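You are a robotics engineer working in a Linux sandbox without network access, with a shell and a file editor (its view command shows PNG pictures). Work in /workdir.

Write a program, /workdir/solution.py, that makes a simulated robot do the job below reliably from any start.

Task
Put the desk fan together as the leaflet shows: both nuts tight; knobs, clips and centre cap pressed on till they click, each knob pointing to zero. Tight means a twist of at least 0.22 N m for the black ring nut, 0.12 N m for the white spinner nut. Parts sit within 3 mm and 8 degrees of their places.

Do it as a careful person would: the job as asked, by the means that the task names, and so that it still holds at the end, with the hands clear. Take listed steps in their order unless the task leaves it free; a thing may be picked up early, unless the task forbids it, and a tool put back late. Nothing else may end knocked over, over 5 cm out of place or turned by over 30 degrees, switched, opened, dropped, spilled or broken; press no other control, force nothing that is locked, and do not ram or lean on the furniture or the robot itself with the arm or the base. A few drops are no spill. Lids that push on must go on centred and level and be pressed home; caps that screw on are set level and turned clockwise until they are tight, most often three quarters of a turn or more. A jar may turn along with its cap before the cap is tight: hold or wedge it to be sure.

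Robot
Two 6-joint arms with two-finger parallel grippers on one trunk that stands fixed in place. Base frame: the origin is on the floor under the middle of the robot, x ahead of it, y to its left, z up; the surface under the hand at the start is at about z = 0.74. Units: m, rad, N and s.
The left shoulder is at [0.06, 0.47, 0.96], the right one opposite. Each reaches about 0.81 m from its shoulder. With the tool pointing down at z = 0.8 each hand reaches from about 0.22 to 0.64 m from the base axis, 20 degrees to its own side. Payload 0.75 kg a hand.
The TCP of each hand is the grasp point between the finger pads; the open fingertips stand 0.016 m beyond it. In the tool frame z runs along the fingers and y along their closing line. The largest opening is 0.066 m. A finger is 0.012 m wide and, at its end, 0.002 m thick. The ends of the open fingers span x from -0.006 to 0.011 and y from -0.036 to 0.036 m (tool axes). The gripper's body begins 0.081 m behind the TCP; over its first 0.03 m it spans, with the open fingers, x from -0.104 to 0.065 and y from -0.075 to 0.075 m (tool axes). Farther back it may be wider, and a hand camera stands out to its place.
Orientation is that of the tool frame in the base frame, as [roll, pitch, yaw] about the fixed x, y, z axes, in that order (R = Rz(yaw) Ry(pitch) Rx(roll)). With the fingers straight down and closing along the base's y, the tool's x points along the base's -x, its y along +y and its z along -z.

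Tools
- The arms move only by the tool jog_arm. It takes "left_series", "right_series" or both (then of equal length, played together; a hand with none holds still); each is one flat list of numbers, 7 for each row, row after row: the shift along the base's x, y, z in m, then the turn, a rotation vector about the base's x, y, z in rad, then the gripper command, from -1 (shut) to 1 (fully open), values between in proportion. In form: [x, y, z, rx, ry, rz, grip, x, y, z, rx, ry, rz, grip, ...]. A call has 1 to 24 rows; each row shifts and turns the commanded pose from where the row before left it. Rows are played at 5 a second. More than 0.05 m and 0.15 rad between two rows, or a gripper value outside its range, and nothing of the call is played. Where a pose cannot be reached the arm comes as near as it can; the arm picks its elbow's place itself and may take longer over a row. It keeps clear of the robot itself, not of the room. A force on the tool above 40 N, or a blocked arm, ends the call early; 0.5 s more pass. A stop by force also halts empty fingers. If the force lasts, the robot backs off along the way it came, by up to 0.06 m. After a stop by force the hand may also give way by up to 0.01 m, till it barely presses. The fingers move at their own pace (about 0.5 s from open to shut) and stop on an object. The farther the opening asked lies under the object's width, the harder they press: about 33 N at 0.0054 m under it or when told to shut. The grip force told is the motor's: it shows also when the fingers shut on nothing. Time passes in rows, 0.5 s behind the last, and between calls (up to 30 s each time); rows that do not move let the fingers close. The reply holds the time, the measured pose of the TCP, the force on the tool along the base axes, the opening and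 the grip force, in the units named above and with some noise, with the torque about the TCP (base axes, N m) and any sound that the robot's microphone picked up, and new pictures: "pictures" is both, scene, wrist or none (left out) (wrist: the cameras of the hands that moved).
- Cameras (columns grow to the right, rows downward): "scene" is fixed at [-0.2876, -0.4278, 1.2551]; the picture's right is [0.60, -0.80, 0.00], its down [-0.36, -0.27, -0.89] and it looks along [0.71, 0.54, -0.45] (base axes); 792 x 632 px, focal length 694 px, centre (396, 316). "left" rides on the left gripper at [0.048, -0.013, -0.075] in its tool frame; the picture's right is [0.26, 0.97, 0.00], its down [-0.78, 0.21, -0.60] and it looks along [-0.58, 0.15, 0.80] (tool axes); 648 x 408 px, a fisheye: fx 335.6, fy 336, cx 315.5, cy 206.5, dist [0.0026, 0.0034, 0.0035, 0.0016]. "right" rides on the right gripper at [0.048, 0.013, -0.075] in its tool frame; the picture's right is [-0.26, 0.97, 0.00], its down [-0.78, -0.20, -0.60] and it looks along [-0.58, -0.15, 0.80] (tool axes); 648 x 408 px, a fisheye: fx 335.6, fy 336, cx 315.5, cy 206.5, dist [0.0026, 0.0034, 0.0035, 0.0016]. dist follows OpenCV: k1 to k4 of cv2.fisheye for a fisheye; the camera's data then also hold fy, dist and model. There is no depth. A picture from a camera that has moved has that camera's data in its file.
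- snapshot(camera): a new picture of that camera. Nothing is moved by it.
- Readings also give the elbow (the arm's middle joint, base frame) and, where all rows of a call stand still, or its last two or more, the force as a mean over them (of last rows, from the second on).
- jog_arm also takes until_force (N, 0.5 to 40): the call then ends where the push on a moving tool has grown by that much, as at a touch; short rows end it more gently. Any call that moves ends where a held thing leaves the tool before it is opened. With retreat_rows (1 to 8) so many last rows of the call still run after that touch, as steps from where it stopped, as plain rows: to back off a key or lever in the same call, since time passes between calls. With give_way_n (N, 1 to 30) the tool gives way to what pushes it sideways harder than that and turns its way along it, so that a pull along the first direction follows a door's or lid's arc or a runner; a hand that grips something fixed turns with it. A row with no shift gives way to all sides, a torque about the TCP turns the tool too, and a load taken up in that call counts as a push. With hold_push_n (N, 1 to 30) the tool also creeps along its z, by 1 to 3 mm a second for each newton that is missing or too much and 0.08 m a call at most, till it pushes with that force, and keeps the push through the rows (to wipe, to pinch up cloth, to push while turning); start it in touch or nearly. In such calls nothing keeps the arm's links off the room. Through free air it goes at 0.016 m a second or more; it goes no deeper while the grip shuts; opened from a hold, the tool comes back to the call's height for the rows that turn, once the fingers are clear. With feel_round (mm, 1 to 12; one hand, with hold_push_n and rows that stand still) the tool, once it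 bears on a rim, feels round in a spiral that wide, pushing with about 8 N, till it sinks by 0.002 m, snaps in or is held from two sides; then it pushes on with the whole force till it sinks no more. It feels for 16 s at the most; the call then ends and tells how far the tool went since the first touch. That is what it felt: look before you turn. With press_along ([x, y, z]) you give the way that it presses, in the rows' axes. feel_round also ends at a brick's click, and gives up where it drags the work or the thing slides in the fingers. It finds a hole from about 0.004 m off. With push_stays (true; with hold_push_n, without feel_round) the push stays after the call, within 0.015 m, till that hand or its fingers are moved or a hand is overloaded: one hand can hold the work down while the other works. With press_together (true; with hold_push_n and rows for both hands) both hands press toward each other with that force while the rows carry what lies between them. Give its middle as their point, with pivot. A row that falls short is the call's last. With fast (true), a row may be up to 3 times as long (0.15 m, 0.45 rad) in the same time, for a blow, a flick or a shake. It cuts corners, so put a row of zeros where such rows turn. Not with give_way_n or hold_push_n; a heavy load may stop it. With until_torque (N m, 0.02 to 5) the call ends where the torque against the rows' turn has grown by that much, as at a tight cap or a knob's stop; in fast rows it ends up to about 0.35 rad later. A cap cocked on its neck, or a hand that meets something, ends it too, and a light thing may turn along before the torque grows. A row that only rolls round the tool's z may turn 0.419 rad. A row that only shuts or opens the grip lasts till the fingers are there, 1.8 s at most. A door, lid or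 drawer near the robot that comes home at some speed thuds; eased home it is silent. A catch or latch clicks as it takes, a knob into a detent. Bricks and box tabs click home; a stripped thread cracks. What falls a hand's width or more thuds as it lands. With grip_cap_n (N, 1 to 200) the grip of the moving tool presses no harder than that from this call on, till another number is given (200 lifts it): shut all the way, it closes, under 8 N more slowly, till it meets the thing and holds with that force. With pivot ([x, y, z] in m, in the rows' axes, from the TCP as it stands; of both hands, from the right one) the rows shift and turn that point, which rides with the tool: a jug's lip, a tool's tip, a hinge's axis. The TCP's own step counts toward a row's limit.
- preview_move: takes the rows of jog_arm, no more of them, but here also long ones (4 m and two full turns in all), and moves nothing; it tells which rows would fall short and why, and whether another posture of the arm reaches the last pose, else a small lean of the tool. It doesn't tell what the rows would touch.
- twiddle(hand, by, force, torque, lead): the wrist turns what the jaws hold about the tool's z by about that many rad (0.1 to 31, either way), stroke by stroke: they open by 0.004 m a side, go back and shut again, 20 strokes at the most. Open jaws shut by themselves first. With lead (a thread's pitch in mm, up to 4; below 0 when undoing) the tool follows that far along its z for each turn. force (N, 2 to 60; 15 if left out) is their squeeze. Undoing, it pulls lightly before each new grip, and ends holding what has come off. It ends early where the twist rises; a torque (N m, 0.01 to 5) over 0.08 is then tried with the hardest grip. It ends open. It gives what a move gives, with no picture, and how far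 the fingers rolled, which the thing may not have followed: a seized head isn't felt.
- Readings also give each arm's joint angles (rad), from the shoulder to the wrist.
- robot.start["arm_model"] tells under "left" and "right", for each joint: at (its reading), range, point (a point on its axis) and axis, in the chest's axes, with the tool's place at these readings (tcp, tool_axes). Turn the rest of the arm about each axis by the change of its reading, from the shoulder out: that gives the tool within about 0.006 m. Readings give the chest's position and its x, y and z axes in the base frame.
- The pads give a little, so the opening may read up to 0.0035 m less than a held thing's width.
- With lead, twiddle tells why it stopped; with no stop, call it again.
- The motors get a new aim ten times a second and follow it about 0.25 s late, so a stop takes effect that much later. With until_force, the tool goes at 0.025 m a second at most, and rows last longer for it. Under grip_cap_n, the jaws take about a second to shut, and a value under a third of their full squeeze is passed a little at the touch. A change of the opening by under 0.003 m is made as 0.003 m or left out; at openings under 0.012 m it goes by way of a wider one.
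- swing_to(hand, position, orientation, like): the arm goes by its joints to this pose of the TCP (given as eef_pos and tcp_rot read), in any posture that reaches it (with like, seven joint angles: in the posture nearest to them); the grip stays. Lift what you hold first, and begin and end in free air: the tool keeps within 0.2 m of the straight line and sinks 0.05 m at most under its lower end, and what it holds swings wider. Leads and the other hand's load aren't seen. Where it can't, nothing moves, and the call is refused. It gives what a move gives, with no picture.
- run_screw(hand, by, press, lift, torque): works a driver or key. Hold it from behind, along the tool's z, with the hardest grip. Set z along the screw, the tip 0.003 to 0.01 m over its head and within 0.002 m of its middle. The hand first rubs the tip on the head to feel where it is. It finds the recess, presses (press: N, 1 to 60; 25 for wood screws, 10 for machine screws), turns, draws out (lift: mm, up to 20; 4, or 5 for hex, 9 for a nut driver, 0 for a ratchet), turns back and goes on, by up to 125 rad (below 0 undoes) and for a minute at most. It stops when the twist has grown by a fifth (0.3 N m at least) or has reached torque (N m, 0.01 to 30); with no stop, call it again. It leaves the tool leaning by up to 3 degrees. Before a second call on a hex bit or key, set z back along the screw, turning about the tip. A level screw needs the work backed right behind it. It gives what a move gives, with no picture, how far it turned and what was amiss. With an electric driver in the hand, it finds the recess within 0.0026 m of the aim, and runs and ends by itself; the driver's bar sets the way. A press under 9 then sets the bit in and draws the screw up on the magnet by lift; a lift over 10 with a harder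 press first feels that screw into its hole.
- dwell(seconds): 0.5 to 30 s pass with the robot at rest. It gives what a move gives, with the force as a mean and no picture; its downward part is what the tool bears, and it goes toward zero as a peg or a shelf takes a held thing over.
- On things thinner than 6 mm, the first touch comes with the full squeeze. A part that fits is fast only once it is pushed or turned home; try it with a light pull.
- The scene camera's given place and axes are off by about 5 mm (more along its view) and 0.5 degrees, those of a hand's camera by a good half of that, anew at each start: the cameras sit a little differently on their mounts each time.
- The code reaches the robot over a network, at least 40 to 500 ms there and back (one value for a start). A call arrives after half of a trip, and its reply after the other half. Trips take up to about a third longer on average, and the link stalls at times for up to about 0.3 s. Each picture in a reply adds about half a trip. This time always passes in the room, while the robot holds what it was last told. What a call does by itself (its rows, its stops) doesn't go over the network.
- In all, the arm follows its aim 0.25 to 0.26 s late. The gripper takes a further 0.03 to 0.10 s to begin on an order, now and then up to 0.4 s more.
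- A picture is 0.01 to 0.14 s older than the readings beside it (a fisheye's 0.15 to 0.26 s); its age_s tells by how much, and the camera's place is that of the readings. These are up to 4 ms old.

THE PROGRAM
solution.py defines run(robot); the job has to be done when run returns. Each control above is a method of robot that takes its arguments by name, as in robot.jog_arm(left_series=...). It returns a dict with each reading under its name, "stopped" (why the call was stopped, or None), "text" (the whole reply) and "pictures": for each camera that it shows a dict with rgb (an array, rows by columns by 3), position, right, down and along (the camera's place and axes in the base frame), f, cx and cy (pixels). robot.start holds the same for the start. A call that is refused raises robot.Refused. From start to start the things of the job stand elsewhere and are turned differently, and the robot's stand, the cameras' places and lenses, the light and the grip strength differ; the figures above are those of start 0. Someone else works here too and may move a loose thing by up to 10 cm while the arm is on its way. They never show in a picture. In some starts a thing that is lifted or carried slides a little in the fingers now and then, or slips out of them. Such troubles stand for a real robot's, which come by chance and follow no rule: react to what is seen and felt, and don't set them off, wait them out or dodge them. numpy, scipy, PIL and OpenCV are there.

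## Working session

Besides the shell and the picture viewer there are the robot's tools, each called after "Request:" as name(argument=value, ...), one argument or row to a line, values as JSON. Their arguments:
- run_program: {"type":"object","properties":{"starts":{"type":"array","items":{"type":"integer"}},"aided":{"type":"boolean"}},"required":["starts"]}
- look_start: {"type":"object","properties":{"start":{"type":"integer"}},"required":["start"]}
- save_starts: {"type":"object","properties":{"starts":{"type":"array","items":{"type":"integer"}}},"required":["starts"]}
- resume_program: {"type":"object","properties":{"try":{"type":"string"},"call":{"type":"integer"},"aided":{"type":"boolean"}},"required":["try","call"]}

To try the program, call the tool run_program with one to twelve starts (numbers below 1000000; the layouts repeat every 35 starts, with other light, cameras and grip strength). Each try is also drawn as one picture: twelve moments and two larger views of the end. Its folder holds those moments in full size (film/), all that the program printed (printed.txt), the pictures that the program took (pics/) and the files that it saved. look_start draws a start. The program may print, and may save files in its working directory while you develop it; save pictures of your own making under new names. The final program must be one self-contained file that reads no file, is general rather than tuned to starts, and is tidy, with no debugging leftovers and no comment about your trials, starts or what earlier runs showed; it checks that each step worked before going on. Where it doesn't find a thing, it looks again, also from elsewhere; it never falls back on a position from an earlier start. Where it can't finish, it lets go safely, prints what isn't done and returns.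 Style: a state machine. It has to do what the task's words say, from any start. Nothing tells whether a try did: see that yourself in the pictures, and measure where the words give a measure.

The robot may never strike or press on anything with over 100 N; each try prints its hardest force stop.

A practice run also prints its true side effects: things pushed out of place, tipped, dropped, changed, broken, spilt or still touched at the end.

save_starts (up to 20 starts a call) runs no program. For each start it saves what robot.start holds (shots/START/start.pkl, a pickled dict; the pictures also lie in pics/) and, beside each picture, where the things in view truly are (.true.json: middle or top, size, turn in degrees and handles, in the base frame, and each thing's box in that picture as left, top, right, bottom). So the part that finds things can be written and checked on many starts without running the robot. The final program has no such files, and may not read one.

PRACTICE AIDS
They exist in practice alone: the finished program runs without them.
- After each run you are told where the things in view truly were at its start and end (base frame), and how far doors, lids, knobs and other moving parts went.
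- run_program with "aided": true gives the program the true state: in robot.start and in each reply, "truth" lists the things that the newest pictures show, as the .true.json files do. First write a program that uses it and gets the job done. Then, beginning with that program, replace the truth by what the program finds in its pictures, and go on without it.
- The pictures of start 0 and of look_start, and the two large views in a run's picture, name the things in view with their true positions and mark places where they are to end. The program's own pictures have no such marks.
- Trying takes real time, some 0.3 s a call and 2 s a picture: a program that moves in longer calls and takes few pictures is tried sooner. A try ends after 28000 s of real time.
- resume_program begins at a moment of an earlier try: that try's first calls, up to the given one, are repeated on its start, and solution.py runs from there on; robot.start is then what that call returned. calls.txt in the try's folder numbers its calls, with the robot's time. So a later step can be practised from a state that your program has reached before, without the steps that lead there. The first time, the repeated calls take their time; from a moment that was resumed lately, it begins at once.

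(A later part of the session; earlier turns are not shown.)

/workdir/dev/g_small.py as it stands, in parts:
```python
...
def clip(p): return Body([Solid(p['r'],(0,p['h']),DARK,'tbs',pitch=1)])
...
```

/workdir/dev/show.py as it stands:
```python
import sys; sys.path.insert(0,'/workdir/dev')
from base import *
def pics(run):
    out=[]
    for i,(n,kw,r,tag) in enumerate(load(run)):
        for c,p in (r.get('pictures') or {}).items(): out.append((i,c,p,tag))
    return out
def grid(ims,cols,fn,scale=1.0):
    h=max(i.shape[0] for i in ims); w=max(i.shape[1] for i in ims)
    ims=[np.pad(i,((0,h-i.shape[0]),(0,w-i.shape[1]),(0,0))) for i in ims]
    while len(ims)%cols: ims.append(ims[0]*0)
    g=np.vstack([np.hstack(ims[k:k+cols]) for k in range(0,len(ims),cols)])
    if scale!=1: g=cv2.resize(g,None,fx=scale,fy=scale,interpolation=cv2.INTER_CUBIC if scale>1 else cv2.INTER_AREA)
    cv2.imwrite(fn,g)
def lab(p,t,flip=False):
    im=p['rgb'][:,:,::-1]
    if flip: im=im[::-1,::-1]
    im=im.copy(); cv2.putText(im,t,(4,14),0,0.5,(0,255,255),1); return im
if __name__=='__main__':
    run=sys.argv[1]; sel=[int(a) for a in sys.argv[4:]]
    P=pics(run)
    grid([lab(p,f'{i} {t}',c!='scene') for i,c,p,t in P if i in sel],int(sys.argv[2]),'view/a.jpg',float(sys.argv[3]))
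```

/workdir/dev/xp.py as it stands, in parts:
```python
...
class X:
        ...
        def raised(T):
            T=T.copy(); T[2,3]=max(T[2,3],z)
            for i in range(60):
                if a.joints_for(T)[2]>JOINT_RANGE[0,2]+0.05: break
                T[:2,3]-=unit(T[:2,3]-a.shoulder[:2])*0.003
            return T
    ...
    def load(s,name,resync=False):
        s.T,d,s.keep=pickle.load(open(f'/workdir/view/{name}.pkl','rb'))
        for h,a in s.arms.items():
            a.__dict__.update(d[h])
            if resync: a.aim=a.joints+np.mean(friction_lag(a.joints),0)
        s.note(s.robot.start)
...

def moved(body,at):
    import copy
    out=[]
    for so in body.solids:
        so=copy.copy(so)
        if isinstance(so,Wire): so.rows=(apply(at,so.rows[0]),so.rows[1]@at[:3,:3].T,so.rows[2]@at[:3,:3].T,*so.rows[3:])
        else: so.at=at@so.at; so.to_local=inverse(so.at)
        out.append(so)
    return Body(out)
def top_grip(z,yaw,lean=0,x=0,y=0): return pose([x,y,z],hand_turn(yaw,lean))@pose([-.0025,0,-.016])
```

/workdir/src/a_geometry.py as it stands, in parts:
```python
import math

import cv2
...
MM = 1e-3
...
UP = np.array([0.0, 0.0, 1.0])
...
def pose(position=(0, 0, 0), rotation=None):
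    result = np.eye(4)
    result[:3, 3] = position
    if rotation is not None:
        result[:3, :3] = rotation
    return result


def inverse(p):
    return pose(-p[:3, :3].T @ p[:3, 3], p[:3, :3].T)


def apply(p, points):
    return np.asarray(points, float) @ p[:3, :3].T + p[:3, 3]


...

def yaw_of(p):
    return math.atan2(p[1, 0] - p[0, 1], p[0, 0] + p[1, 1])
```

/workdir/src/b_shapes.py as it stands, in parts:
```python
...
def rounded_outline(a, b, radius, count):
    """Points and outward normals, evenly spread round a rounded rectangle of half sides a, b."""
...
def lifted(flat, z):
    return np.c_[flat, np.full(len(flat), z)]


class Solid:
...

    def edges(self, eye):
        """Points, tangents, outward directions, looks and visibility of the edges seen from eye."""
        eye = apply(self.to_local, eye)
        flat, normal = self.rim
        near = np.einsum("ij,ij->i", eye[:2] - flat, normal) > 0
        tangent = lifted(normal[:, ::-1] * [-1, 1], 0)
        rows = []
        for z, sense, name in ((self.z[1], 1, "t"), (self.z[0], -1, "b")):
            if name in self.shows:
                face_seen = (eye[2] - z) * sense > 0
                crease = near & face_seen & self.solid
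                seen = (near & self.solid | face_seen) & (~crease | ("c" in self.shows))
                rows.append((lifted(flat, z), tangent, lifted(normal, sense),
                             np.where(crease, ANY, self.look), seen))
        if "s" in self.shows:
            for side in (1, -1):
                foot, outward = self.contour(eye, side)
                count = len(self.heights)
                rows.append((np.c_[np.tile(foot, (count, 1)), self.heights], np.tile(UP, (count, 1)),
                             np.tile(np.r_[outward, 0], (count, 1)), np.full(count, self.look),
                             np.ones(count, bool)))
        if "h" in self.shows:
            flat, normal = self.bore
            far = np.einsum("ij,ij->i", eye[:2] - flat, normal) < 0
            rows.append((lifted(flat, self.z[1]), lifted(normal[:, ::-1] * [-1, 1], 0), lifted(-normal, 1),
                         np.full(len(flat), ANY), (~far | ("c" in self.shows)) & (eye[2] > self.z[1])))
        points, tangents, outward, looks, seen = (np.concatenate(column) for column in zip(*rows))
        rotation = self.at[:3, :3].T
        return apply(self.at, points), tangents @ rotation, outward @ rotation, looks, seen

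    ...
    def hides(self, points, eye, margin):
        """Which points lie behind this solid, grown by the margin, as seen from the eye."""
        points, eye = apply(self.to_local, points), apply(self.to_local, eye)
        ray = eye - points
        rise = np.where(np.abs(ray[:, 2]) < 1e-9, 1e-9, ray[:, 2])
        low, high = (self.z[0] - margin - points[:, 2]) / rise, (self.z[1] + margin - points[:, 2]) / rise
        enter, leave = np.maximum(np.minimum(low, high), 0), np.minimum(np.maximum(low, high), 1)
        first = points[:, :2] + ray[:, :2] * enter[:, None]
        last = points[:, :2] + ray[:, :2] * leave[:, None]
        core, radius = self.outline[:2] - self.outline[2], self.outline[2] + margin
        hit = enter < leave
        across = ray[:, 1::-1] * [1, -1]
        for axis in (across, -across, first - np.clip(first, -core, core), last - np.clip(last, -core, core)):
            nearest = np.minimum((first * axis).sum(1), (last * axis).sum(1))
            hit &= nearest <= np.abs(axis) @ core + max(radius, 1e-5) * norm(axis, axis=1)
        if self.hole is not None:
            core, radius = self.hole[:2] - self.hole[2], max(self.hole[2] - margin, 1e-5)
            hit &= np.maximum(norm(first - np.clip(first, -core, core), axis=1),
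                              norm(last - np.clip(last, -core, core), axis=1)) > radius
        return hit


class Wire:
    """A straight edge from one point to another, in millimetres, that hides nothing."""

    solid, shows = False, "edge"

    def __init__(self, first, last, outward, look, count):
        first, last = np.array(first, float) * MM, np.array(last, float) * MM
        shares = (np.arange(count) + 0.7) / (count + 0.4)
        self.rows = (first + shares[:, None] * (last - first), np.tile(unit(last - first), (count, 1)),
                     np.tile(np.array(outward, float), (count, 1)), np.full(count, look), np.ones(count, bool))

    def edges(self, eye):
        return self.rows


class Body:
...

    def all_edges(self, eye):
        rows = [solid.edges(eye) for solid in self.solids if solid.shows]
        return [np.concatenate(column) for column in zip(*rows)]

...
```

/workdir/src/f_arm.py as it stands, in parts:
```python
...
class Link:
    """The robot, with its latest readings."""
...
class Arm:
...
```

Request:
run_program(
  starts=[0,2,4,12,14,22,25,30,32,33,18,7],
  aided=true,
)

```text
start 0: the program ran to its end; ended at 74 s after 24 calls; force stops 0; side effects: none; picture: runs/034_start0/film.png
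truly, at the start (base frame, m): desk fan stand middle [0.559, 0.093, 0.82], turned 94.0 degrees; small white guard middle [0.564, 0.269, 0.772], turned -80.0 degrees; hub spacer middle [0.264, 0.308, 0.744], turned -96.0 degrees; small orange propeller middle [0.308, 0.215, 0.758], turned -14.0 degrees; small teal guard middle [0.52, -0.14, 0.77], turned 37.0 degrees; black speed knob middle [0.271, -0.014, 0.754], turned -34.0 degrees; red timer knob middle [0.363, -0.078, 0.756], turned 149.0 degrees; black ring nut middle [0.572, 0.431, 0.753], turned -153.0 degrees; white spinner nut middle [0.384, 0.447, 0.753], turned -122.0 degrees; rim clip middle [0.35, 0.116, 0.754], turned 167.0 degrees; rim clip middle [0.353, -0.12, 0.754], turned -46.0 degrees; rim clip middle [0.315, -0.217, 0.754], turned -144.0 degrees; rim clip middle [0.34, -0.278, 0.754], turned 25.0 degrees; centre cap middle [0.524, -0.286, 0.755], turned 4.0 degrees; grey work board middle [0.452, 0.05, 0.744], turned -90.0 degrees
truly, at the end (base frame, m): desk fan stand middle [0.559, 0.093, 0.82], turned 94.0 degrees; small white guard middle [0.564, 0.269, 0.772], turned -80.0 degrees; small orange propeller middle [0.308, 0.215, 0.758], turned -14.0 degrees; small teal guard middle [0.52, -0.14, 0.77], turned 37.0 degrees; black speed knob middle [0.271, -0.014, 0.754], turned -34.0 degrees; red timer knob middle [0.363, -0.078, 0.756], turned 149.0 degrees; black ring nut middle [0.572, 0.431, 0.753], turned -153.0 degrees; white spinner nut middle [0.384, 0.447, 0.753], turned -122.0 degrees; rim clip middle [0.35, 0.116, 0.754], turned 167.0 degrees; rim clip middle [0.353, -0.12, 0.754], turned -46.0 degrees; rim clip middle [0.315, -0.217, 0.754], turned -144.0 degrees; rim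 clip middle [0.34, -0.278, 0.754], turned 25.0 degrees; centre cap middle [0.524, -0.286, 0.755], turned 4.0 degrees; purple plug middle [0.543, 0.541, 0.746], turned 90.0 degrees; red plug middle [0.543, 0.583, 0.746], turned 90.0 degrees; white plug middle [0.543, 0.625, 0.746], turned 90.0 degrees

start 2: the program ran to its end; ended at 71 s after 26 calls; force stops 0; side effects: none; picture: runs/034_start2/film.png
truly, at the start (base frame, m): desk fan stand middle [0.485, -0.15, 0.82], turned -90.0 degrees; small white guard middle [0.547, 0.026, 0.772], turned 72.0 degrees; hub spacer middle [0.278, 0.049, 0.752], turned 96.0 degrees; small orange propeller middle [0.62, 0.248, 0.757], turned 106.0 degrees; small teal guard middle [0.56, -0.32, 0.77], turned 88.0 degrees; black speed knob middle [0.305, -0.277, 0.756], turned 155.0 degrees; red timer knob middle [0.379, 0.038, 0.756], turned -97.0 degrees; black ring nut middle [0.31, 0.199, 0.753], turned -67.0 degrees; white spinner nut middle [0.436, 0.176, 0.755], turned 178.0 degrees; rim clip middle [0.279, -0.015, 0.754], turned -60.0 degrees; rim clip middle [0.312, -0.55, 0.746], turned 7.0 degrees; rim clip middle [0.459, -0.295, 0.754], turned -133.0 degrees; rim clip middle [0.292, -0.17, 0.754], turned -173.0 degrees; centre cap middle [0.288, -0.367, 0.755], turned -128.0 degrees; grey work board middle [0.452, -0.15, 0.744], turned -90.0 degrees; purple plug middle [0.543, 0.341, 0.746], turned 90.0 degrees
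truly, at the end (base frame, m): desk fan stand middle [0.485, -0.15, 0.82], turned -90.0 degrees; small white guard middle [0.547, 0.026, 0.772], turned 72.0 degrees; hub spacer middle [0.278, 0.049, 0.752], turned 96.0 degrees; small orange propeller middle [0.62, 0.248, 0.757], turned 106.0 degrees; small teal guard middle [0.56, -0.32, 0.77], turned 88.0 degrees; black speed knob middle [0.305, -0.277, 0.756], turned 155.0 degrees; red timer knob middle [0.379, 0.038, 0.756], turned -97.0 degrees; black ring nut middle [0.31, 0.199, 0.753], turned -67.0 degrees; white spinner nut middle [0.436, 0.176, 0.755], turned 178.0 degrees; rim clip middle [0.279, -0.015, 0.754], turned -60.0 degrees; rim clip middle [0.312, -0.55, 0.746], turned 7.0 degrees; rim clip middle [0.459, -0.295, 0.754], turned -133.0 degrees; rim clip middle [0.292, -0.17, 0.754], turned -173.0 degrees; centre cap middle [0.288, -0.367, 0.755], turned -128.0 degrees; white plug middle [0.543, 0.425, 0.746], turned 90.0 degrees; red plug middle [0.543, 0.383, 0.746], turned 90.0 degrees

start 4: the program ran to its end; ended at 78 s after 25 calls; force stops 0; side effects: none; picture: runs/034_start4/film.png
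truly, at the start (base frame, m): desk fan stand middle [0.544, 0.137, 0.82], turned -18.0 degrees; small white guard middle [0.532, 0.355, 0.772], turned -90.0 degrees; hub spacer middle [0.401, 0.232, 0.752], turned -88.0 degrees; small orange propeller middle [0.359, 0.343, 0.758], turned 171.0 degrees; small teal guard middle [0.555, -0.103, 0.77], turned -3.0 degrees; black speed knob middle [0.271, 0.127, 0.754], turned -20.0 degrees; red timer knob middle [0.367, -0.217, 0.756], turned 28.0 degrees; black ring nut middle [0.321, 0.485, 0.753], turned 98.0 degrees; white spinner nut middle [0.383, 0.528, 0.755], turned 14.0 degrees; rim clip middle [0.355, 0.014, 0.754], turned -15.0 degrees; rim clip middle [0.423, 0.199, 0.754], turned 50.0 degrees; rim clip middle [0.445, -0.031, 0.754], turned -76.0 degrees; rim clip middle [0.374, -0.103, 0.754], turned -81.0 degrees; centre cap middle [0.325, -0.04, 0.755], turned 94.0 degrees; grey work board middle [0.452, 0.15, 0.744], turned -90.0 degrees; leaflet middle [0.798, 0.156, 0.873], turned -93.0 degrees
truly, at the end (base frame, m): desk fan stand middle [0.544, 0.137, 0.82], turned -18.0 degrees; small white guard middle [0.532, 0.355, 0.772], turned -90.0 degrees; hub spacer middle [0.401, 0.232, 0.752], turned -88.0 degrees; small orange propeller middle [0.359, 0.343, 0.758], turned 171.0 degrees; small teal guard middle [0.555, -0.103, 0.77], turned -3.0 degrees; black speed knob middle [0.271, 0.127, 0.754], turned -20.0 degrees; red timer knob middle [0.367, -0.217, 0.756], turned 28.0 degrees; black ring nut middle [0.321, 0.485, 0.753], turned 98.0 degrees; white spinner nut middle [0.383, 0.528, 0.755], turned 14.0 degrees; rim clip middle [0.355, 0.014, 0.754], turned -15.0 degrees; rim clip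 middle [0.423, 0.199, 0.754], turned 50.0 degrees; rim clip middle [0.445, -0.031, 0.754], turned -76.0 degrees; rim clip middle [0.374, -0.103, 0.754], turned -81.0 degrees; centre cap middle [0.325, -0.04, 0.755], turned 94.0 degrees; grey work board middle [0.452, 0.15, 0.744], turned -90.0 degrees; purple plug middle [0.543, 0.641, 0.746], turned 90.0 degrees

start 12: the program ran to its end; ended at 73 s after 24 calls; force stops 0; side effects: none; picture: runs/034_start12/film.png
truly, at the start (base frame, m): desk fan stand middle [0.562, 0.071, 0.82], turned 23.0 degrees; small white guard middle [0.526, 0.278, 0.772], turned -88.0 degrees; hub spacer middle [0.603, 0.397, 0.752], turned 158.0 degrees; small orange propeller middle [0.336, 0.391, 0.758], turned 103.0 degrees; small teal guard middle [0.541, -0.132, 0.77], turned -88.0 degrees; black speed knob middle [0.382, 0.121, 0.756], turned -161.0 degrees; red timer knob middle [0.318, 0.045, 0.756], turned 143.0 degrees; black ring nut middle [0.519, 0.418, 0.753], turned -9.0 degrees; white spinner nut middle [0.392, 0.169, 0.755], turned 33.0 degrees; rim clip middle [0.451, -0.018, 0.754], turned -20.0 degrees; rim clip middle [0.576, -0.258, 0.754], turned 174.0 degrees; rim clip middle [0.396, 0.007, 0.754], turned -114.0 degrees; rim clip middle [0.425, -0.349, 0.746], turned -160.0 degrees; centre cap middle [0.37, -0.173, 0.755], turned -62.0 degrees; grey work board middle [0.453, 0.07, 0.744], turned -88.0 degrees
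truly, at the end (base frame, m): desk fan stand middle [0.562, 0.071, 0.82], turned 23.0 degrees; small white guard middle [0.526, 0.278, 0.772], turned -88.0 degrees; hub spacer middle [0.603, 0.397, 0.752], turned 158.0 degrees; small orange propeller middle [0.336, 0.391, 0.758], turned 103.0 degrees; small teal guard middle [0.541, -0.132, 0.77], turned -88.0 degrees; black speed knob middle [0.382, 0.121, 0.756], turned -161.0 degrees; red timer knob middle [0.318, 0.045, 0.756], turned 143.0 degrees; black ring nut middle [0.519, 0.418, 0.753], turned -9.0 degrees; white spinner nut middle [0.392, 0.169, 0.755], turned 33.0 degrees; rim clip middle [0.451, -0.018, 0.754], turned -20.0 degrees; rim clip middle [0.576, -0.258, 0.754], turned 174.0 degrees; rim clip middle [0.396, 0.007, 0.754], turned -114.0 degrees; rim clip middle [0.425, -0.349, 0.746], turned -160.0 degrees; centre cap middle [0.37, -0.173, 0.755], turned -62.0 degrees; purple plug middle [0.543, 0.541, 0.746], turned 90.0 degrees; red plug middle [0.543, 0.583, 0.746], turned 90.0 degrees

start 14: the program ran to its end; ended at 99 s after 31 calls; force stops 0; side effects: none; picture: runs/034_start14/film.png
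truly, at the start (base frame, m): desk fan stand middle [0.368, -0.05, 0.82], turned -99.0 degrees; small white guard middle [0.543, 0.172, 0.772], turned -90.0 degrees; hub spacer middle [0.442, 0.335, 0.752], turned 35.0 degrees; small orange propeller middle [0.336, 0.131, 0.758], turned 113.0 degrees; small teal guard middle [0.542, -0.238, 0.77], turned -90.0 degrees; black speed knob middle [0.634, 0.032, 0.756], turned -92.0 degrees; red timer knob middle [0.429, -0.242, 0.756], turned 57.0 degrees; black ring nut middle [0.628, 0.35, 0.753], turned -92.0 degrees; white spinner nut middle [0.408, 0.29, 0.755], turned 11.0 degrees; rim clip middle [0.505, 0.055, 0.754], turned 98.0 degrees; rim clip middle [0.446, -0.402, 0.754], turned -76.0 degrees; rim clip middle [0.407, -0.191, 0.754], turned -16.0 degrees; rim clip middle [0.597, -0.114, 0.754], turned 99.0 degrees; centre cap middle [0.331, -0.246, 0.755], turned 85.0 degrees; grey work board middle [0.463, -0.032, 0.744], turned -90.0 degrees
truly, at the end (base frame, m): desk fan stand middle [0.368, -0.05, 0.82], turned -99.0 degrees; small white guard middle [0.543, 0.172, 0.772], turned -90.0 degrees; hub spacer middle [0.442, 0.335, 0.752], turned 35.0 degrees; small orange propeller middle [0.336, 0.131, 0.758], turned 113.0 degrees; small teal guard middle [0.542, -0.238, 0.77], turned -90.0 degrees; black speed knob middle [0.634, 0.032, 0.756], turned -92.0 degrees; red timer knob middle [0.429, -0.242, 0.756], turned 57.0 degrees; black ring nut middle [0.628, 0.35, 0.753], turned -92.0 degrees; white spinner nut middle [0.408, 0.29, 0.755], turned 11.0 degrees; rim clip middle [0.505, 0.055, 0.754], turned 98.0 degrees; rim clip middle [0.446, -0.402, 0.754], turned -76.0 degrees; rim clip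 middle [0.407, -0.191, 0.754], turned -16.0 degrees; rim clip middle [0.597, -0.114, 0.754], turned 99.0 degrees; centre cap middle [0.331, -0.246, 0.755], turned 85.0 degrees; purple plug middle [0.543, 0.441, 0.746], turned 90.0 degrees; red plug middle [0.543, 0.483, 0.746], turned 90.0 degrees

start 22: the program ran to its end; ended at 61 s after 24 calls; force stops 0; side effects: none; picture: runs/034_start22/film.png
truly, at the start (base frame, m): desk fan stand middle [0.563, 0.062, 0.82], turned 115.0 degrees; small white guard middle [0.532, 0.255, 0.772], turned -90.0 degrees; hub spacer middle [0.61, 0.388, 0.752], turned 89.0 degrees; small orange propeller middle [0.36, 0.264, 0.758], turned -90.0 degrees; small teal guard middle [0.56, -0.152, 0.77], turned 79.0 degrees; black speed knob middle [0.349, 0.446, 0.754], turned 168.0 degrees; red timer knob middle [0.268, -0.16, 0.753], turned -84.0 degrees; black ring nut middle [0.593, 0.444, 0.752], turned -122.0 degrees; white spinner nut middle [0.3, 0.387, 0.755], turned 103.0 degrees; rim clip middle [0.379, -0.018, 0.754], turned -12.0 degrees; rim clip middle [0.319, 0.032, 0.754], turned 121.0 degrees; rim clip middle [0.356, 0.094, 0.754], turned -38.0 degrees; rim clip middle [0.296, -0.302, 0.754], turned -149.0 degrees; centre cap middle [0.352, -0.307, 0.755], turned -22.0 degrees; grey work board middle [0.452, 0.05, 0.744], turned -90.0 degrees
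truly, at the end (base frame, m): desk fan stand middle [0.563, 0.062, 0.82], turned 115.0 degrees; small white guard middle [0.532, 0.255, 0.772], turned -90.0 degrees; hub spacer middle [0.61, 0.388, 0.752], turned 89.0 degrees; small orange propeller middle [0.36, 0.264, 0.758], turned -90.0 degrees; small teal guard middle [0.56, -0.152, 0.77], turned 79.0 degrees; red timer knob middle [0.268, -0.16, 0.753], turned -84.0 degrees; black ring nut middle [0.593, 0.444, 0.752], turned -122.0 degrees; rim clip middle [0.379, -0.018, 0.754], turned -12.0 degrees; rim clip middle [0.319, 0.032, 0.754], turned 121.0 degrees; rim clip middle [0.356, 0.094, 0.754], turned -38.0 degrees; rim clip middle [0.296, -0.302, 0.754], turned -149.0 degrees; centre cap middle [0.352, -0.307, 0.755], turned -22.0 degrees; purple plug middle [0.543, 0.541, 0.746], turned 90.0 degrees; red plug middle [0.543, 0.583, 0.746], turned 90.0 degrees; white plug middle [0.543, 0.625, 0.746], turned 90.0 degrees

start 25: the program ran to its end; ended at 67 s after 24 calls; force stops 0; side effects: none; picture: runs/034_start25/film.png
truly, at the start (base frame, m): desk fan stand middle [0.561, 0.038, 0.82], turned 166.0 degrees; small white guard middle [0.555, 0.23, 0.772], turned 76.0 degrees; hub spacer middle [0.62, 0.379, 0.752], turned 127.0 degrees; small orange propeller middle [0.364, 0.261, 0.758], turned -90.0 degrees; small teal guard middle [0.567, -0.207, 0.77], turned -92.0 degrees; black speed knob middle [0.524, 0.434, 0.756], turned 23.0 degrees; red timer knob middle [0.437, -0.207, 0.756], turned -69.0 degrees; black ring nut middle [0.594, 0.449, 0.751], turned 156.0 degrees; white spinner nut middle [0.344, 0.356, 0.755], turned -14.0 degrees; rim clip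 middle [0.357, -0.102, 0.754], turned -30.0 degrees; rim clip middle [0.289, -0.254, 0.754], turned -114.0 degrees; rim clip middle [0.268, -0.071, 0.746], turned -89.0 degrees; rim clip middle [0.397, -0.011, 0.754], turned -84.0 degrees; centre cap middle [0.278, -0.128, 0.754], turned -123.0 degrees; grey work board middle [0.457, 0.047, 0.744], turned -90.0 degrees
truly, at the end (base frame, m): desk fan stand middle [0.561, 0.038, 0.82], turned 166.0 degrees; small white guard middle [0.555, 0.23, 0.772], turned 76.0 degrees; hub spacer middle [0.62, 0.379, 0.752], turned 127.0 degrees; small orange propeller middle [0.364, 0.261, 0.758], turned -90.0 degrees; small teal guard middle [0.567, -0.207, 0.77], turned -92.0 degrees; black speed knob middle [0.524, 0.434, 0.756], turned 23.0 degrees; red timer knob middle [0.437, -0.207, 0.756], turned -69.0 degrees; black ring nut middle [0.594, 0.449, 0.751], turned 156.0 degrees; rim clip middle [0.357, -0.102, 0.754], turned -30.0 degrees; rim clip middle [0.289, -0.254, 0.754], turned -114.0 degrees; rim clip middle [0.268, -0.071, 0.746], turned -89.0 degrees; rim clip middle [0.397, -0.011, 0.754], turned -84.0 degrees; centre cap middle [0.278, -0.128, 0.754], turned -123.0 degrees; purple plug middle [0.543, 0.541, 0.746], turned 90.0 degrees; red plug middle [0.543, 0.583, 0.746], turned 90.0 degrees; white plug middle [0.543, 0.625, 0.746], turned 90.0 degrees

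start 30: the program ran to its end; ended at 77 s after 26 calls; force stops 0; side effects: none; picture: runs/034_start30/film.png
truly, at the start (base frame, m): desk fan stand middle [0.49, 0.027, 0.82], turned 101.0 degrees; small white guard middle [0.539, 0.257, 0.772], turned -91.0 degrees; hub spacer middle [0.594, 0.156, 0.752], turned 19.0 degrees; small orange propeller middle [0.364, 0.294, 0.758], turned -81.0 degrees; small teal guard middle [0.553, -0.243, 0.77], turned 174.0 degrees; black speed knob middle [0.375, 0.026, 0.756], turned -61.0 degrees; red timer knob middle [0.342, -0.248, 0.756], turned 69.0 degrees; black ring nut middle [0.293, 0.449, 0.751], turned 86.0 degrees; white spinner nut middle [0.402, 0.415, 0.755], turned -46.0 degrees; rim clip middle [0.296, -0.176, 0.754], turned -75.0 degrees; rim clip middle [0.653, -0.09, 0.746], turned 150.0 degrees; rim clip middle [0.355, -0.309, 0.754], turned 23.0 degrees; rim clip middle [0.535, -0.116, 0.754], turned 154.0 degrees; centre cap middle [0.319, -0.12, 0.755], turned -7.0 degrees; grey work board middle [0.455, 0.054, 0.744], turned -91.0 degrees
truly, at the end (base frame, m): desk fan stand middle [0.49, 0.027, 0.82], turned 101.0 degrees; small white guard middle [0.539, 0.257, 0.772], turned -91.0 degrees; hub spacer middle [0.594, 0.156, 0.752], turned 19.0 degrees; small orange propeller middle [0.364, 0.294, 0.758], turned -81.0 degrees; small teal guard middle [0.553, -0.243, 0.77], turned 174.0 degrees; black speed knob middle [0.375, 0.026, 0.756], turned -61.0 degrees; red timer knob middle [0.342, -0.248, 0.756], turned 69.0 degrees; black ring nut middle [0.293, 0.449, 0.751], turned 86.0 degrees; white spinner nut middle [0.402, 0.415, 0.755], turned -46.0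 degrees; rim clip middle [0.296, -0.176, 0.754], turned -75.0 degrees; rim clip middle [0.653, -0.09, 0.746], turned 150.0 degrees; rim clip middle [0.355, -0.309, 0.754], turned 23.0 degrees; rim clip middle [0.535, -0.116, 0.754], turned 154.0 degrees; centre cap middle [0.319, -0.12, 0.755], turned -7.0 degrees; purple plug middle [0.543, 0.541, 0.746], turned 90.0 degrees; red plug middle [0.543, 0.583, 0.746], turned 90.0 degrees

start 32: the program ran to its end; ended at 60 s after 23 calls; force stops 0; side effects: none; picture: runs/034_start32/film.png
truly, at the start (base frame, m): desk fan stand middle [0.561, 0.091, 0.82], turned -99.0 degrees; small white guard middle [0.537, 0.26, 0.772], turned -90.0 degrees; hub spacer middle [0.4, 0.462, 0.747], turned -3.0 degrees; small orange propeller middle [0.365, 0.271, 0.758], turned -90.0 degrees; small teal guard middle [0.534, -0.15, 0.77], turned -90.0 degrees; black speed knob middle [0.549, -0.04, 0.756], turned -3.0 degrees; red timer knob middle [0.367, -0.29, 0.756], turned 98.0 degrees; black ring nut middle [0.611, 0.423, 0.753], turned -42.0 degrees; white spinner nut middle [0.486, 0.445, 0.755], turned 169.0 degrees; rim clip middle [0.286, 0.174, 0.754], turned -32.0 degrees; rim clip middle [0.44, 0.123, 0.754], turned 105.0 degrees; rim clip middle [0.586, -0.266, 0.754], turned -138.0 degrees; rim clip middle [0.426, -0.213, 0.754], turned -67.0 degrees; centre cap middle [0.304, -0.301, 0.755], turned 78.0 degrees; grey work board middle [0.456, 0.056, 0.744], turned -90.0 degrees
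truly, at the end (base frame, m): desk fan stand middle [0.561, 0.091, 0.82], turned -99.0 degrees; small white guard middle [0.537, 0.26, 0.772], turned -90.0 degrees; hub spacer middle [0.4, 0.462, 0.747], turned -3.0 degrees; small orange propeller middle [0.365, 0.271, 0.758], turned -90.0 degrees; small teal guard middle [0.534, -0.15, 0.77], turned -90.0 degrees; black speed knob middle [0.549, -0.04, 0.756], turned -3.0 degrees; red timer knob middle [0.367, -0.29, 0.756], turned 98.0 degrees; black ring nut middle [0.611, 0.423, 0.753], turned -42.0 degrees; white spinner nut middle [0.486, 0.445, 0.755], turned 169.0 degrees; rim clip middle [0.286, 0.174, 0.754], turned -32.0 degrees; rim clip middle [0.44, 0.123, 0.754], turned 105.0 degrees; rim clip middle [0.586, -0.266, 0.754], turned -138.0 degrees; rim clip middle [0.426, -0.213, 0.754], turned -67.0 degrees; centre cap middle [0.304, -0.301, 0.755], turned 78.0 degrees; purple plug middle [0.543, 0.541, 0.746], turned 90.0 degrees; red plug middle [0.543, 0.583, 0.746], turned 90.0 degrees

start 33: the program ran to its end; ended at 75 s after 25 calls; force stops 0; side effects: none; picture: runs/034_start33/film.png
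truly, at the start (base frame, m): desk fan stand middle [0.54, 0.182, 0.82], turned -90.0 degrees; small white guard middle [0.613, 0.334, 0.772], turned 178.0 degrees; hub spacer middle [0.667, 0.537, 0.752], turned 168.0 degrees; small orange propeller middle [0.37, 0.441, 0.758], turned 48.0 degrees; small teal guard middle [0.586, -0.024, 0.77], turned -90.0 degrees; black speed knob middle [0.497, 0.436, 0.756], turned 175.0 degrees; red timer knob middle [0.349, -0.066, 0.756], turned 56.0 degrees; black ring nut middle [0.607, 0.535, 0.753], turned -92.0 degrees; white spinner nut middle [0.434, 0.177, 0.755], turned -34.0 degrees; rim clip middle [0.41, -0.178, 0.754], turned -163.0 degrees; rim clip middle [0.396, 0.221, 0.754], turned -75.0 degrees; rim clip middle [0.635, -0.172, 0.754], turned 166.0 degrees; rim clip middle [0.49, 0.09, 0.754], turned 34.0 degrees; centre cap middle [0.325, 0.042, 0.753], turned -110.0 degrees; grey work board middle [0.507, 0.182, 0.744], turned -90.0 degrees
truly, at the end (base frame, m): desk fan stand middle [0.54, 0.182, 0.82], turned -90.0 degrees; small white guard middle [0.613, 0.334, 0.772], turned 178.0 degrees; hub spacer middle [0.667, 0.537, 0.752], turned 168.0 degrees; small orange propeller middle [0.37, 0.441, 0.758], turned 48.0 degrees; small teal guard middle [0.586, -0.024, 0.77], turned -90.0 degrees; black speed knob middle [0.497, 0.436, 0.756], turned 175.0 degrees; red timer knob middle [0.349, -0.066, 0.756], turned 56.0 degrees; black ring nut middle [0.607, 0.535, 0.753], turned -92.0 degrees; white spinner nut middle [0.434, 0.177, 0.755], turned -34.0 degrees; rim clip middle [0.41, -0.178, 0.754], turned -163.0 degrees; rim clip middle [0.396, 0.221, 0.754], turned -75.0 degrees; rim clip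 middle [0.635, -0.172, 0.754], turned 166.0 degrees; rim clip middle [0.49, 0.09, 0.754], turned 34.0 degrees; centre cap middle [0.325, 0.042, 0.753], turned -110.0 degrees; grey work board middle [0.507, 0.182, 0.744], turned -90.0 degrees

start 18: the program ran to its end; ended at 72 s after 24 calls; force stops 0; side effects: none; picture: runs/034_start18/film.png
truly, at the start (base frame, m): desk fan stand middle [0.559, -0.06, 0.82], turned 34.0 degrees; small white guard middle [0.527, 0.152, 0.772], turned -90.0 degrees; hub spacer middle [0.301, 0.313, 0.752], turned -94.0 degrees; small orange propeller middle [0.343, 0.162, 0.758], turned -15.0 degrees; small teal guard middle [0.527, -0.258, 0.77], turned -90.0 degrees; black speed knob middle [0.303, -0.211, 0.756], turned 136.0 degrees; red timer knob middle [0.289, -0.012, 0.756], turned -32.0 degrees; black ring nut middle [0.573, 0.265, 0.753], turned 2.0 degrees; white spinner nut middle [0.544, 0.331, 0.755], turned 61.0 degrees; rim clip middle [0.322, -0.114, 0.754], turned -98.0 degrees; rim clip middle [0.413, -0.252, 0.754], turned 75.0 degrees; rim clip middle [0.346, -0.177, 0.754], turned 84.0 degrees; rim clip middle [0.317, -0.395, 0.754], turned -91.0 degrees; centre cap middle [0.383, -0.36, 0.755], turned 107.0 degrees; grey work board middle [0.447, -0.053, 0.744], turned -90.0 degrees
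truly, at the end (base frame, m): desk fan stand middle [0.559, -0.06, 0.82], turned 34.0 degrees; small white guard middle [0.527, 0.152, 0.772], turned -90.0 degrees; hub spacer middle [0.301, 0.313, 0.752], turned -94.0 degrees; small orange propeller middle [0.343, 0.162, 0.758], turned -15.0 degrees; small teal guard middle [0.527, -0.258, 0.77], turned -90.0 degrees; black speed knob middle [0.303, -0.211, 0.756], turned 136.0 degrees; red timer knob middle [0.289, -0.012, 0.756], turned -32.0 degrees; black ring nut middle [0.573, 0.265, 0.753], turned 2.0 degrees; white spinner nut middle [0.544, 0.331, 0.755], turned 61.0 degrees; rim clip middle [0.322, -0.114, 0.754], turned -98.0 degrees; rim clip middle [0.413, -0.252, 0.754], turned 75.0 degrees; rim clip middle [0.346, -0.177, 0.754], turned 84.0 degrees; rim clip middle [0.317, -0.395, 0.754], turned -91.0 degrees; centre cap middle [0.383, -0.36, 0.755], turned 107.0 degrees; purple plug middle [0.543, 0.441, 0.746], turned 90.0 degrees; red plug middle [0.543, 0.483, 0.746], turned 90.0 degrees

start 7: the program ran to its end; ended at 85 s after 29 calls; force stops 0; side effects: none; picture: runs/034_start7/film.png
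truly, at the start (base frame, m): desk fan stand middle [0.389, -0.029, 0.82], turned -77.0 degrees; small white guard middle [0.56, 0.174, 0.772], turned -78.0 degrees; hub spacer middle [0.505, -0.031, 0.752], turned 63.0 degrees; small orange propeller middle [0.356, 0.171, 0.758], turned -90.0 degrees; small teal guard middle [0.479, -0.233, 0.77], turned 3.0 degrees; black speed knob middle [0.308, 0.354, 0.753], turned 61.0 degrees; red timer knob middle [0.384, 0.083, 0.756], turned 82.0 degrees; black ring nut middle [0.553, 0.338, 0.753], turned 46.0 degrees; white spinner nut middle [0.432, 0.344, 0.755], turned 139.0 degrees; rim clip middle [0.55, -0.335, 0.754], turned -104.0 degrees; rim clip middle [0.349, -0.237, 0.754], turned 76.0 degrees; rim clip middle [0.395, -0.443, 0.746], turned 27.0 degrees; rim clip middle [0.272, -0.313, 0.754], turned 94.0 degrees; centre cap middle [0.321, -0.298, 0.755], turned -138.0 degrees; grey work board middle [0.447, -0.043, 0.744], turned -90.0 degrees
truly, at the end (base frame, m): desk fan stand middle [0.389, -0.029, 0.82], turned -77.0 degrees; small white guard middle [0.56, 0.174, 0.772], turned -78.0 degrees; small orange propeller middle [0.356, 0.171, 0.758], turned -90.0 degrees; small teal guard middle [0.479, -0.233, 0.77], turned 3.0 degrees; black speed knob middle [0.308, 0.354, 0.753], turned 61.0 degrees; red timer knob middle [0.384, 0.083, 0.756], turned 82.0 degrees; black ring nut middle [0.553, 0.338, 0.753], turned 46.0 degrees; white spinner nut middle [0.432, 0.344, 0.755], turned 139.0 degrees; rim clip middle [0.55, -0.335, 0.754], turned -104.0 degrees; rim clip middle [0.349, -0.237, 0.754], turned 76.0 degrees; rim clip middle [0.395, -0.443, 0.746], turned 27.0 degrees; rim clip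 middle [0.272, -0.313, 0.754], turned 94.0 degrees; centre cap middle [0.321, -0.298, 0.755], turned -138.0 degrees; purple plug middle [0.543, 0.441, 0.746], turned 90.0 degrees; red plug middle [0.543, 0.483, 0.746], turned 90.0 degrees; white plug middle [0.543, 0.525, 0.746], turned 90.0 degrees
```

```bash
cd /workdir
python3 - <<'E'
import sys; sys.path.insert(0,'dev')
from show import *
P=pics('runs/034_start25')
ims=[lab(p,f'{i} {c} {t}',True) for i,c,p,t in P if t=='survey']
grid(ims,3,'view/a.jpg',0.85)
E
```

```text
(no output)
```

View /workdir/view/a.jpg

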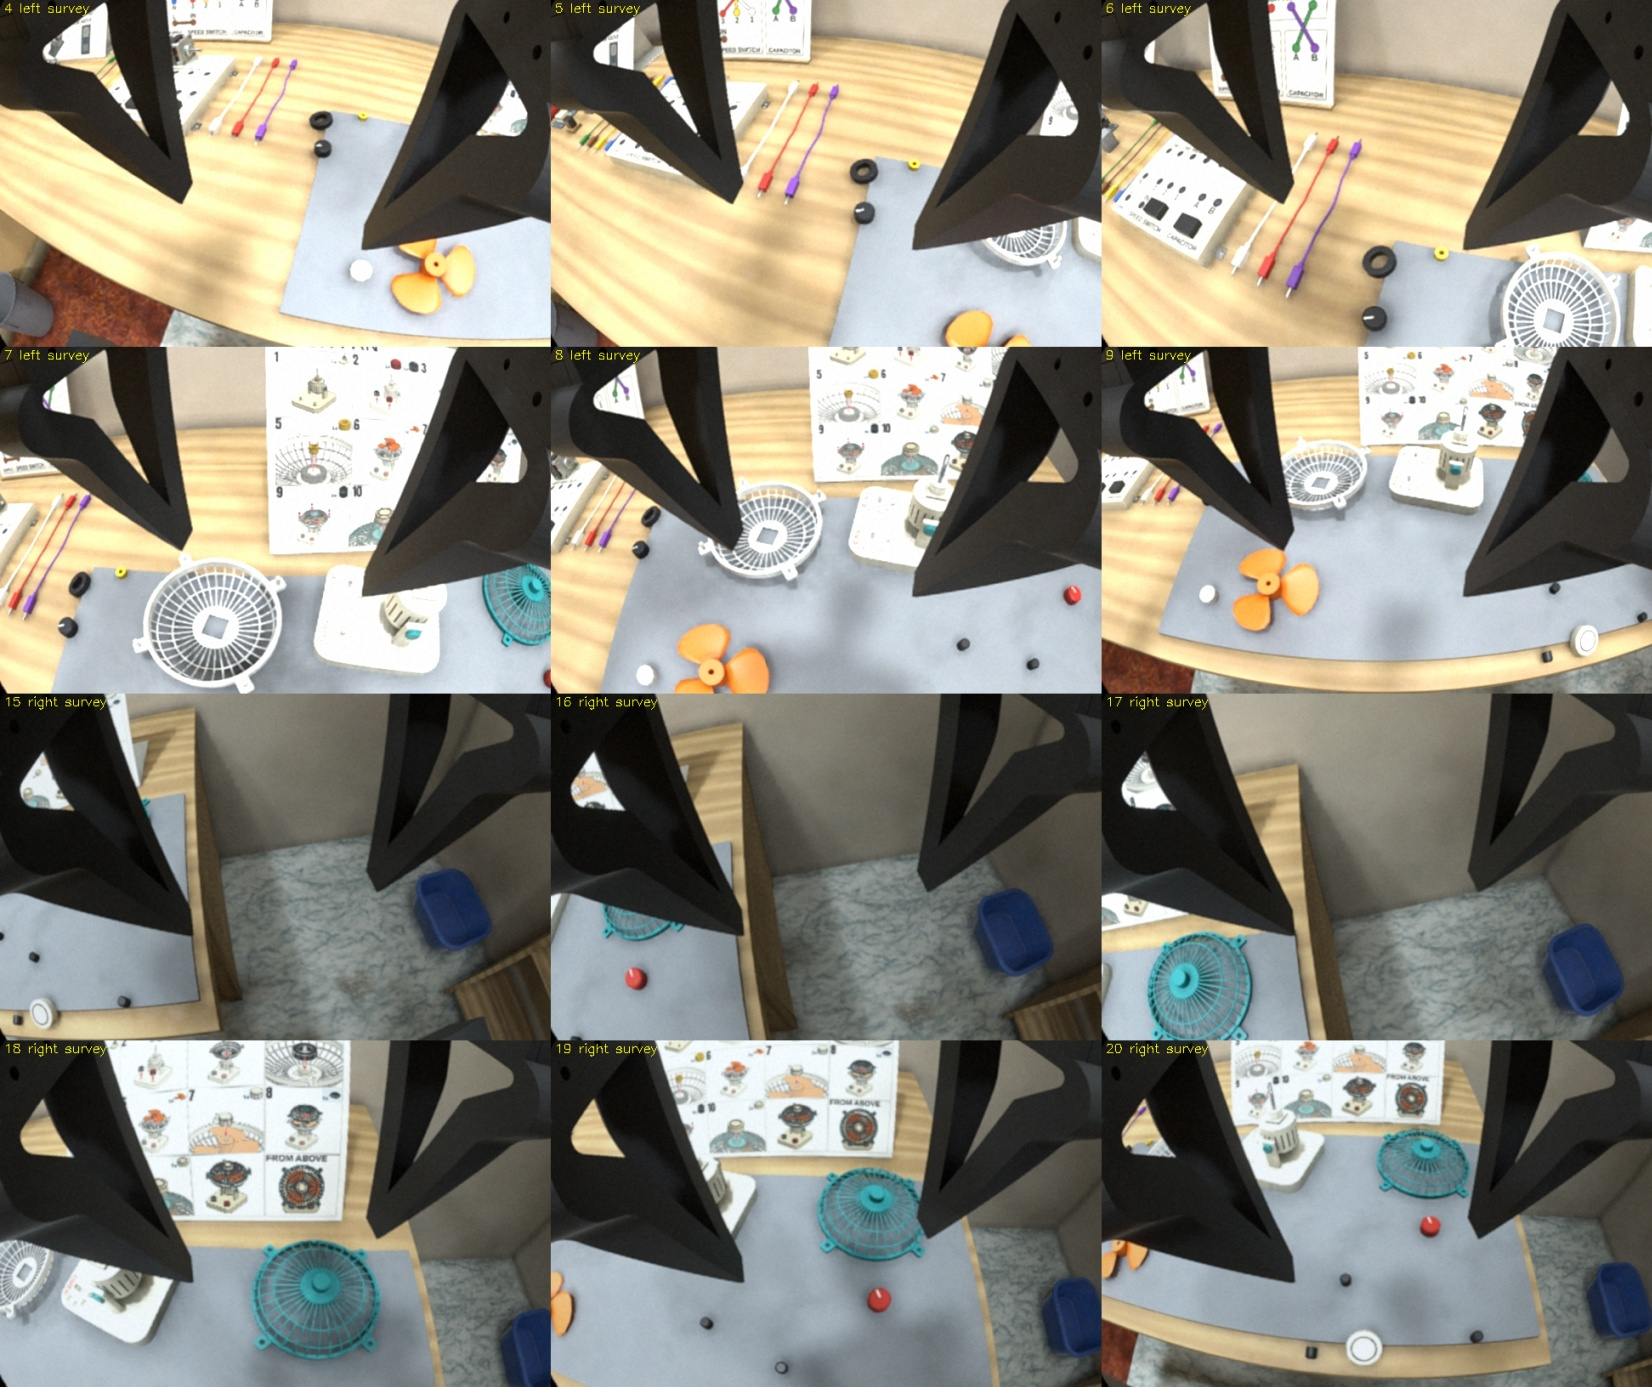

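```bash
cd /workdir && python3 - <<'E'
s=open('src/b_shapes.py').read()
s=s.replace('''class Wire:
    """A straight edge from one point to another, in millimetres, that hides nothing."""

    solid, shows = False, "edge"
''','''    def skin(self, step):
        """Points spread over the solid's surface."""
        a, b, radius = self.outline
        depth = min(a, b) if self.hole is None else a - self.hole[0]
        rings = [(0.0, z) for z in np.linspace(*self.z, 2 + int(np.ptp(self.z) / step))]
        rings += [(inset, self.z[1]) for inset in np.arange(depth - 0.1 * MM, step / 2, -2 * step)]
        return apply(self.at, np.concatenate([
            lifted(rounded_outline(a - inset, b - inset, max(radius - inset, 0), 4 + int(3.5 * (a + b - 2 * inset) / step))[0], z)
            for inset, z in rings]))


class Wire:
    """A straight edge from one point to another, in millimetres, that hides nothing."""

    solid, shows, at = False, "edge", np.eye(4)
''').replace('''        return hit


    def skin''','''        return hit

    def skin''')
s=s.replace('''    def edges(self, eye):
        return self.rows
''','''    def edges(self, eye):
        points, tangents, outward, looks, seen = self.rows
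        rotation = self.at[:3, :3].T
        return apply(self.at, points), tangents @ rotation, outward @ rotation, looks, seen
''')
s=s.replace('''    def all_edges(self, eye):''','''    def moved(self, where):
        solids = [copy.copy(solid) for solid in self.solids]
        for solid in solids:
            solid.at = where @ solid.at
            solid.to_local = inverse(solid.at)
        return Body(solids)

    def all_edges(self, eye):''')
open('src/b_shapes.py','w').write(s)
s=open('src/a_geometry.py').read()
s=s.replace("import math\n","import copy\nimport math\n",1)
s=s.replace('''def yaw_of(p):''','''def raised(p, height):
    return pose(height * UP) @ p


def tilt_of(p):
    return math.acos(np.clip(p[2, 2], -1, 1))


def yaw_of(p):''')
open('src/a_geometry.py','w').write(s)
s=open('dev/xp.py').read()
s=s[:s.index('def moved(body,at):')]+'def moved(body,at): return body.moved(at)\n'+s[s.index('def top_grip'):]
s=s.replace("raised(","raised_(")
open('dev/xp.py','w').write(s)
E
cat > dev/sv.py <<'E'
"""survey data loader"""
import sys; sys.path.insert(0,'/workdir/dev'); sys.path.insert(0,'/workdir/src')
from base import load, truth
from f_arm import *
import glob
class Fake:
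    class Refused(Exception): pass
    def __init__(s,start): s.start=start
def survey(run):
    R=load(run); link=Link(Fake(R[0][2])); arms={h:Arm(link,h) for h in('left','right')}; shots=[]; T={}
    for n,kw,r,tag in R:
        for t in r.get('truth',[]): T[(t['name'],tuple(np.round(t['centre'],2)))]=t
        if n=='start': continue
        for c,p in (r.get('pictures') or {}).items(): shots.append((c,r,tag))
    return link,arms,shots,list(T.values())
RUNS=sorted(glob.glob('/workdir/runs/034_*'),key=lambda r:int(r.split('start')[-1]))
E
python3 - <<'E'
import sys; sys.path.insert(0,'/workdir/dev')
from sv import *
from show import grid
# teal dome / white basket profile from earlier geometry? show close views of both guards
from base import load
ims=[]
for run,idx in (('runs/025_start24',(7,)),('runs/032_start24',(5,8))):
    R=load('/workdir/'+run)
    for i,(n,kw,r,t) in enumerate(R):
        p=(r.get('pictures') or {}).get('right')
        if p is not None and i in idx or (p is not None and run.startswith('runs/032') and i in(1,6)): ims.append(p['rgb'][::-1,::-1,::-1])
print(len(ims)); grid(ims[:4],2,'/workdir/view/a.jpg',1.0)
E
```

```text
5
```

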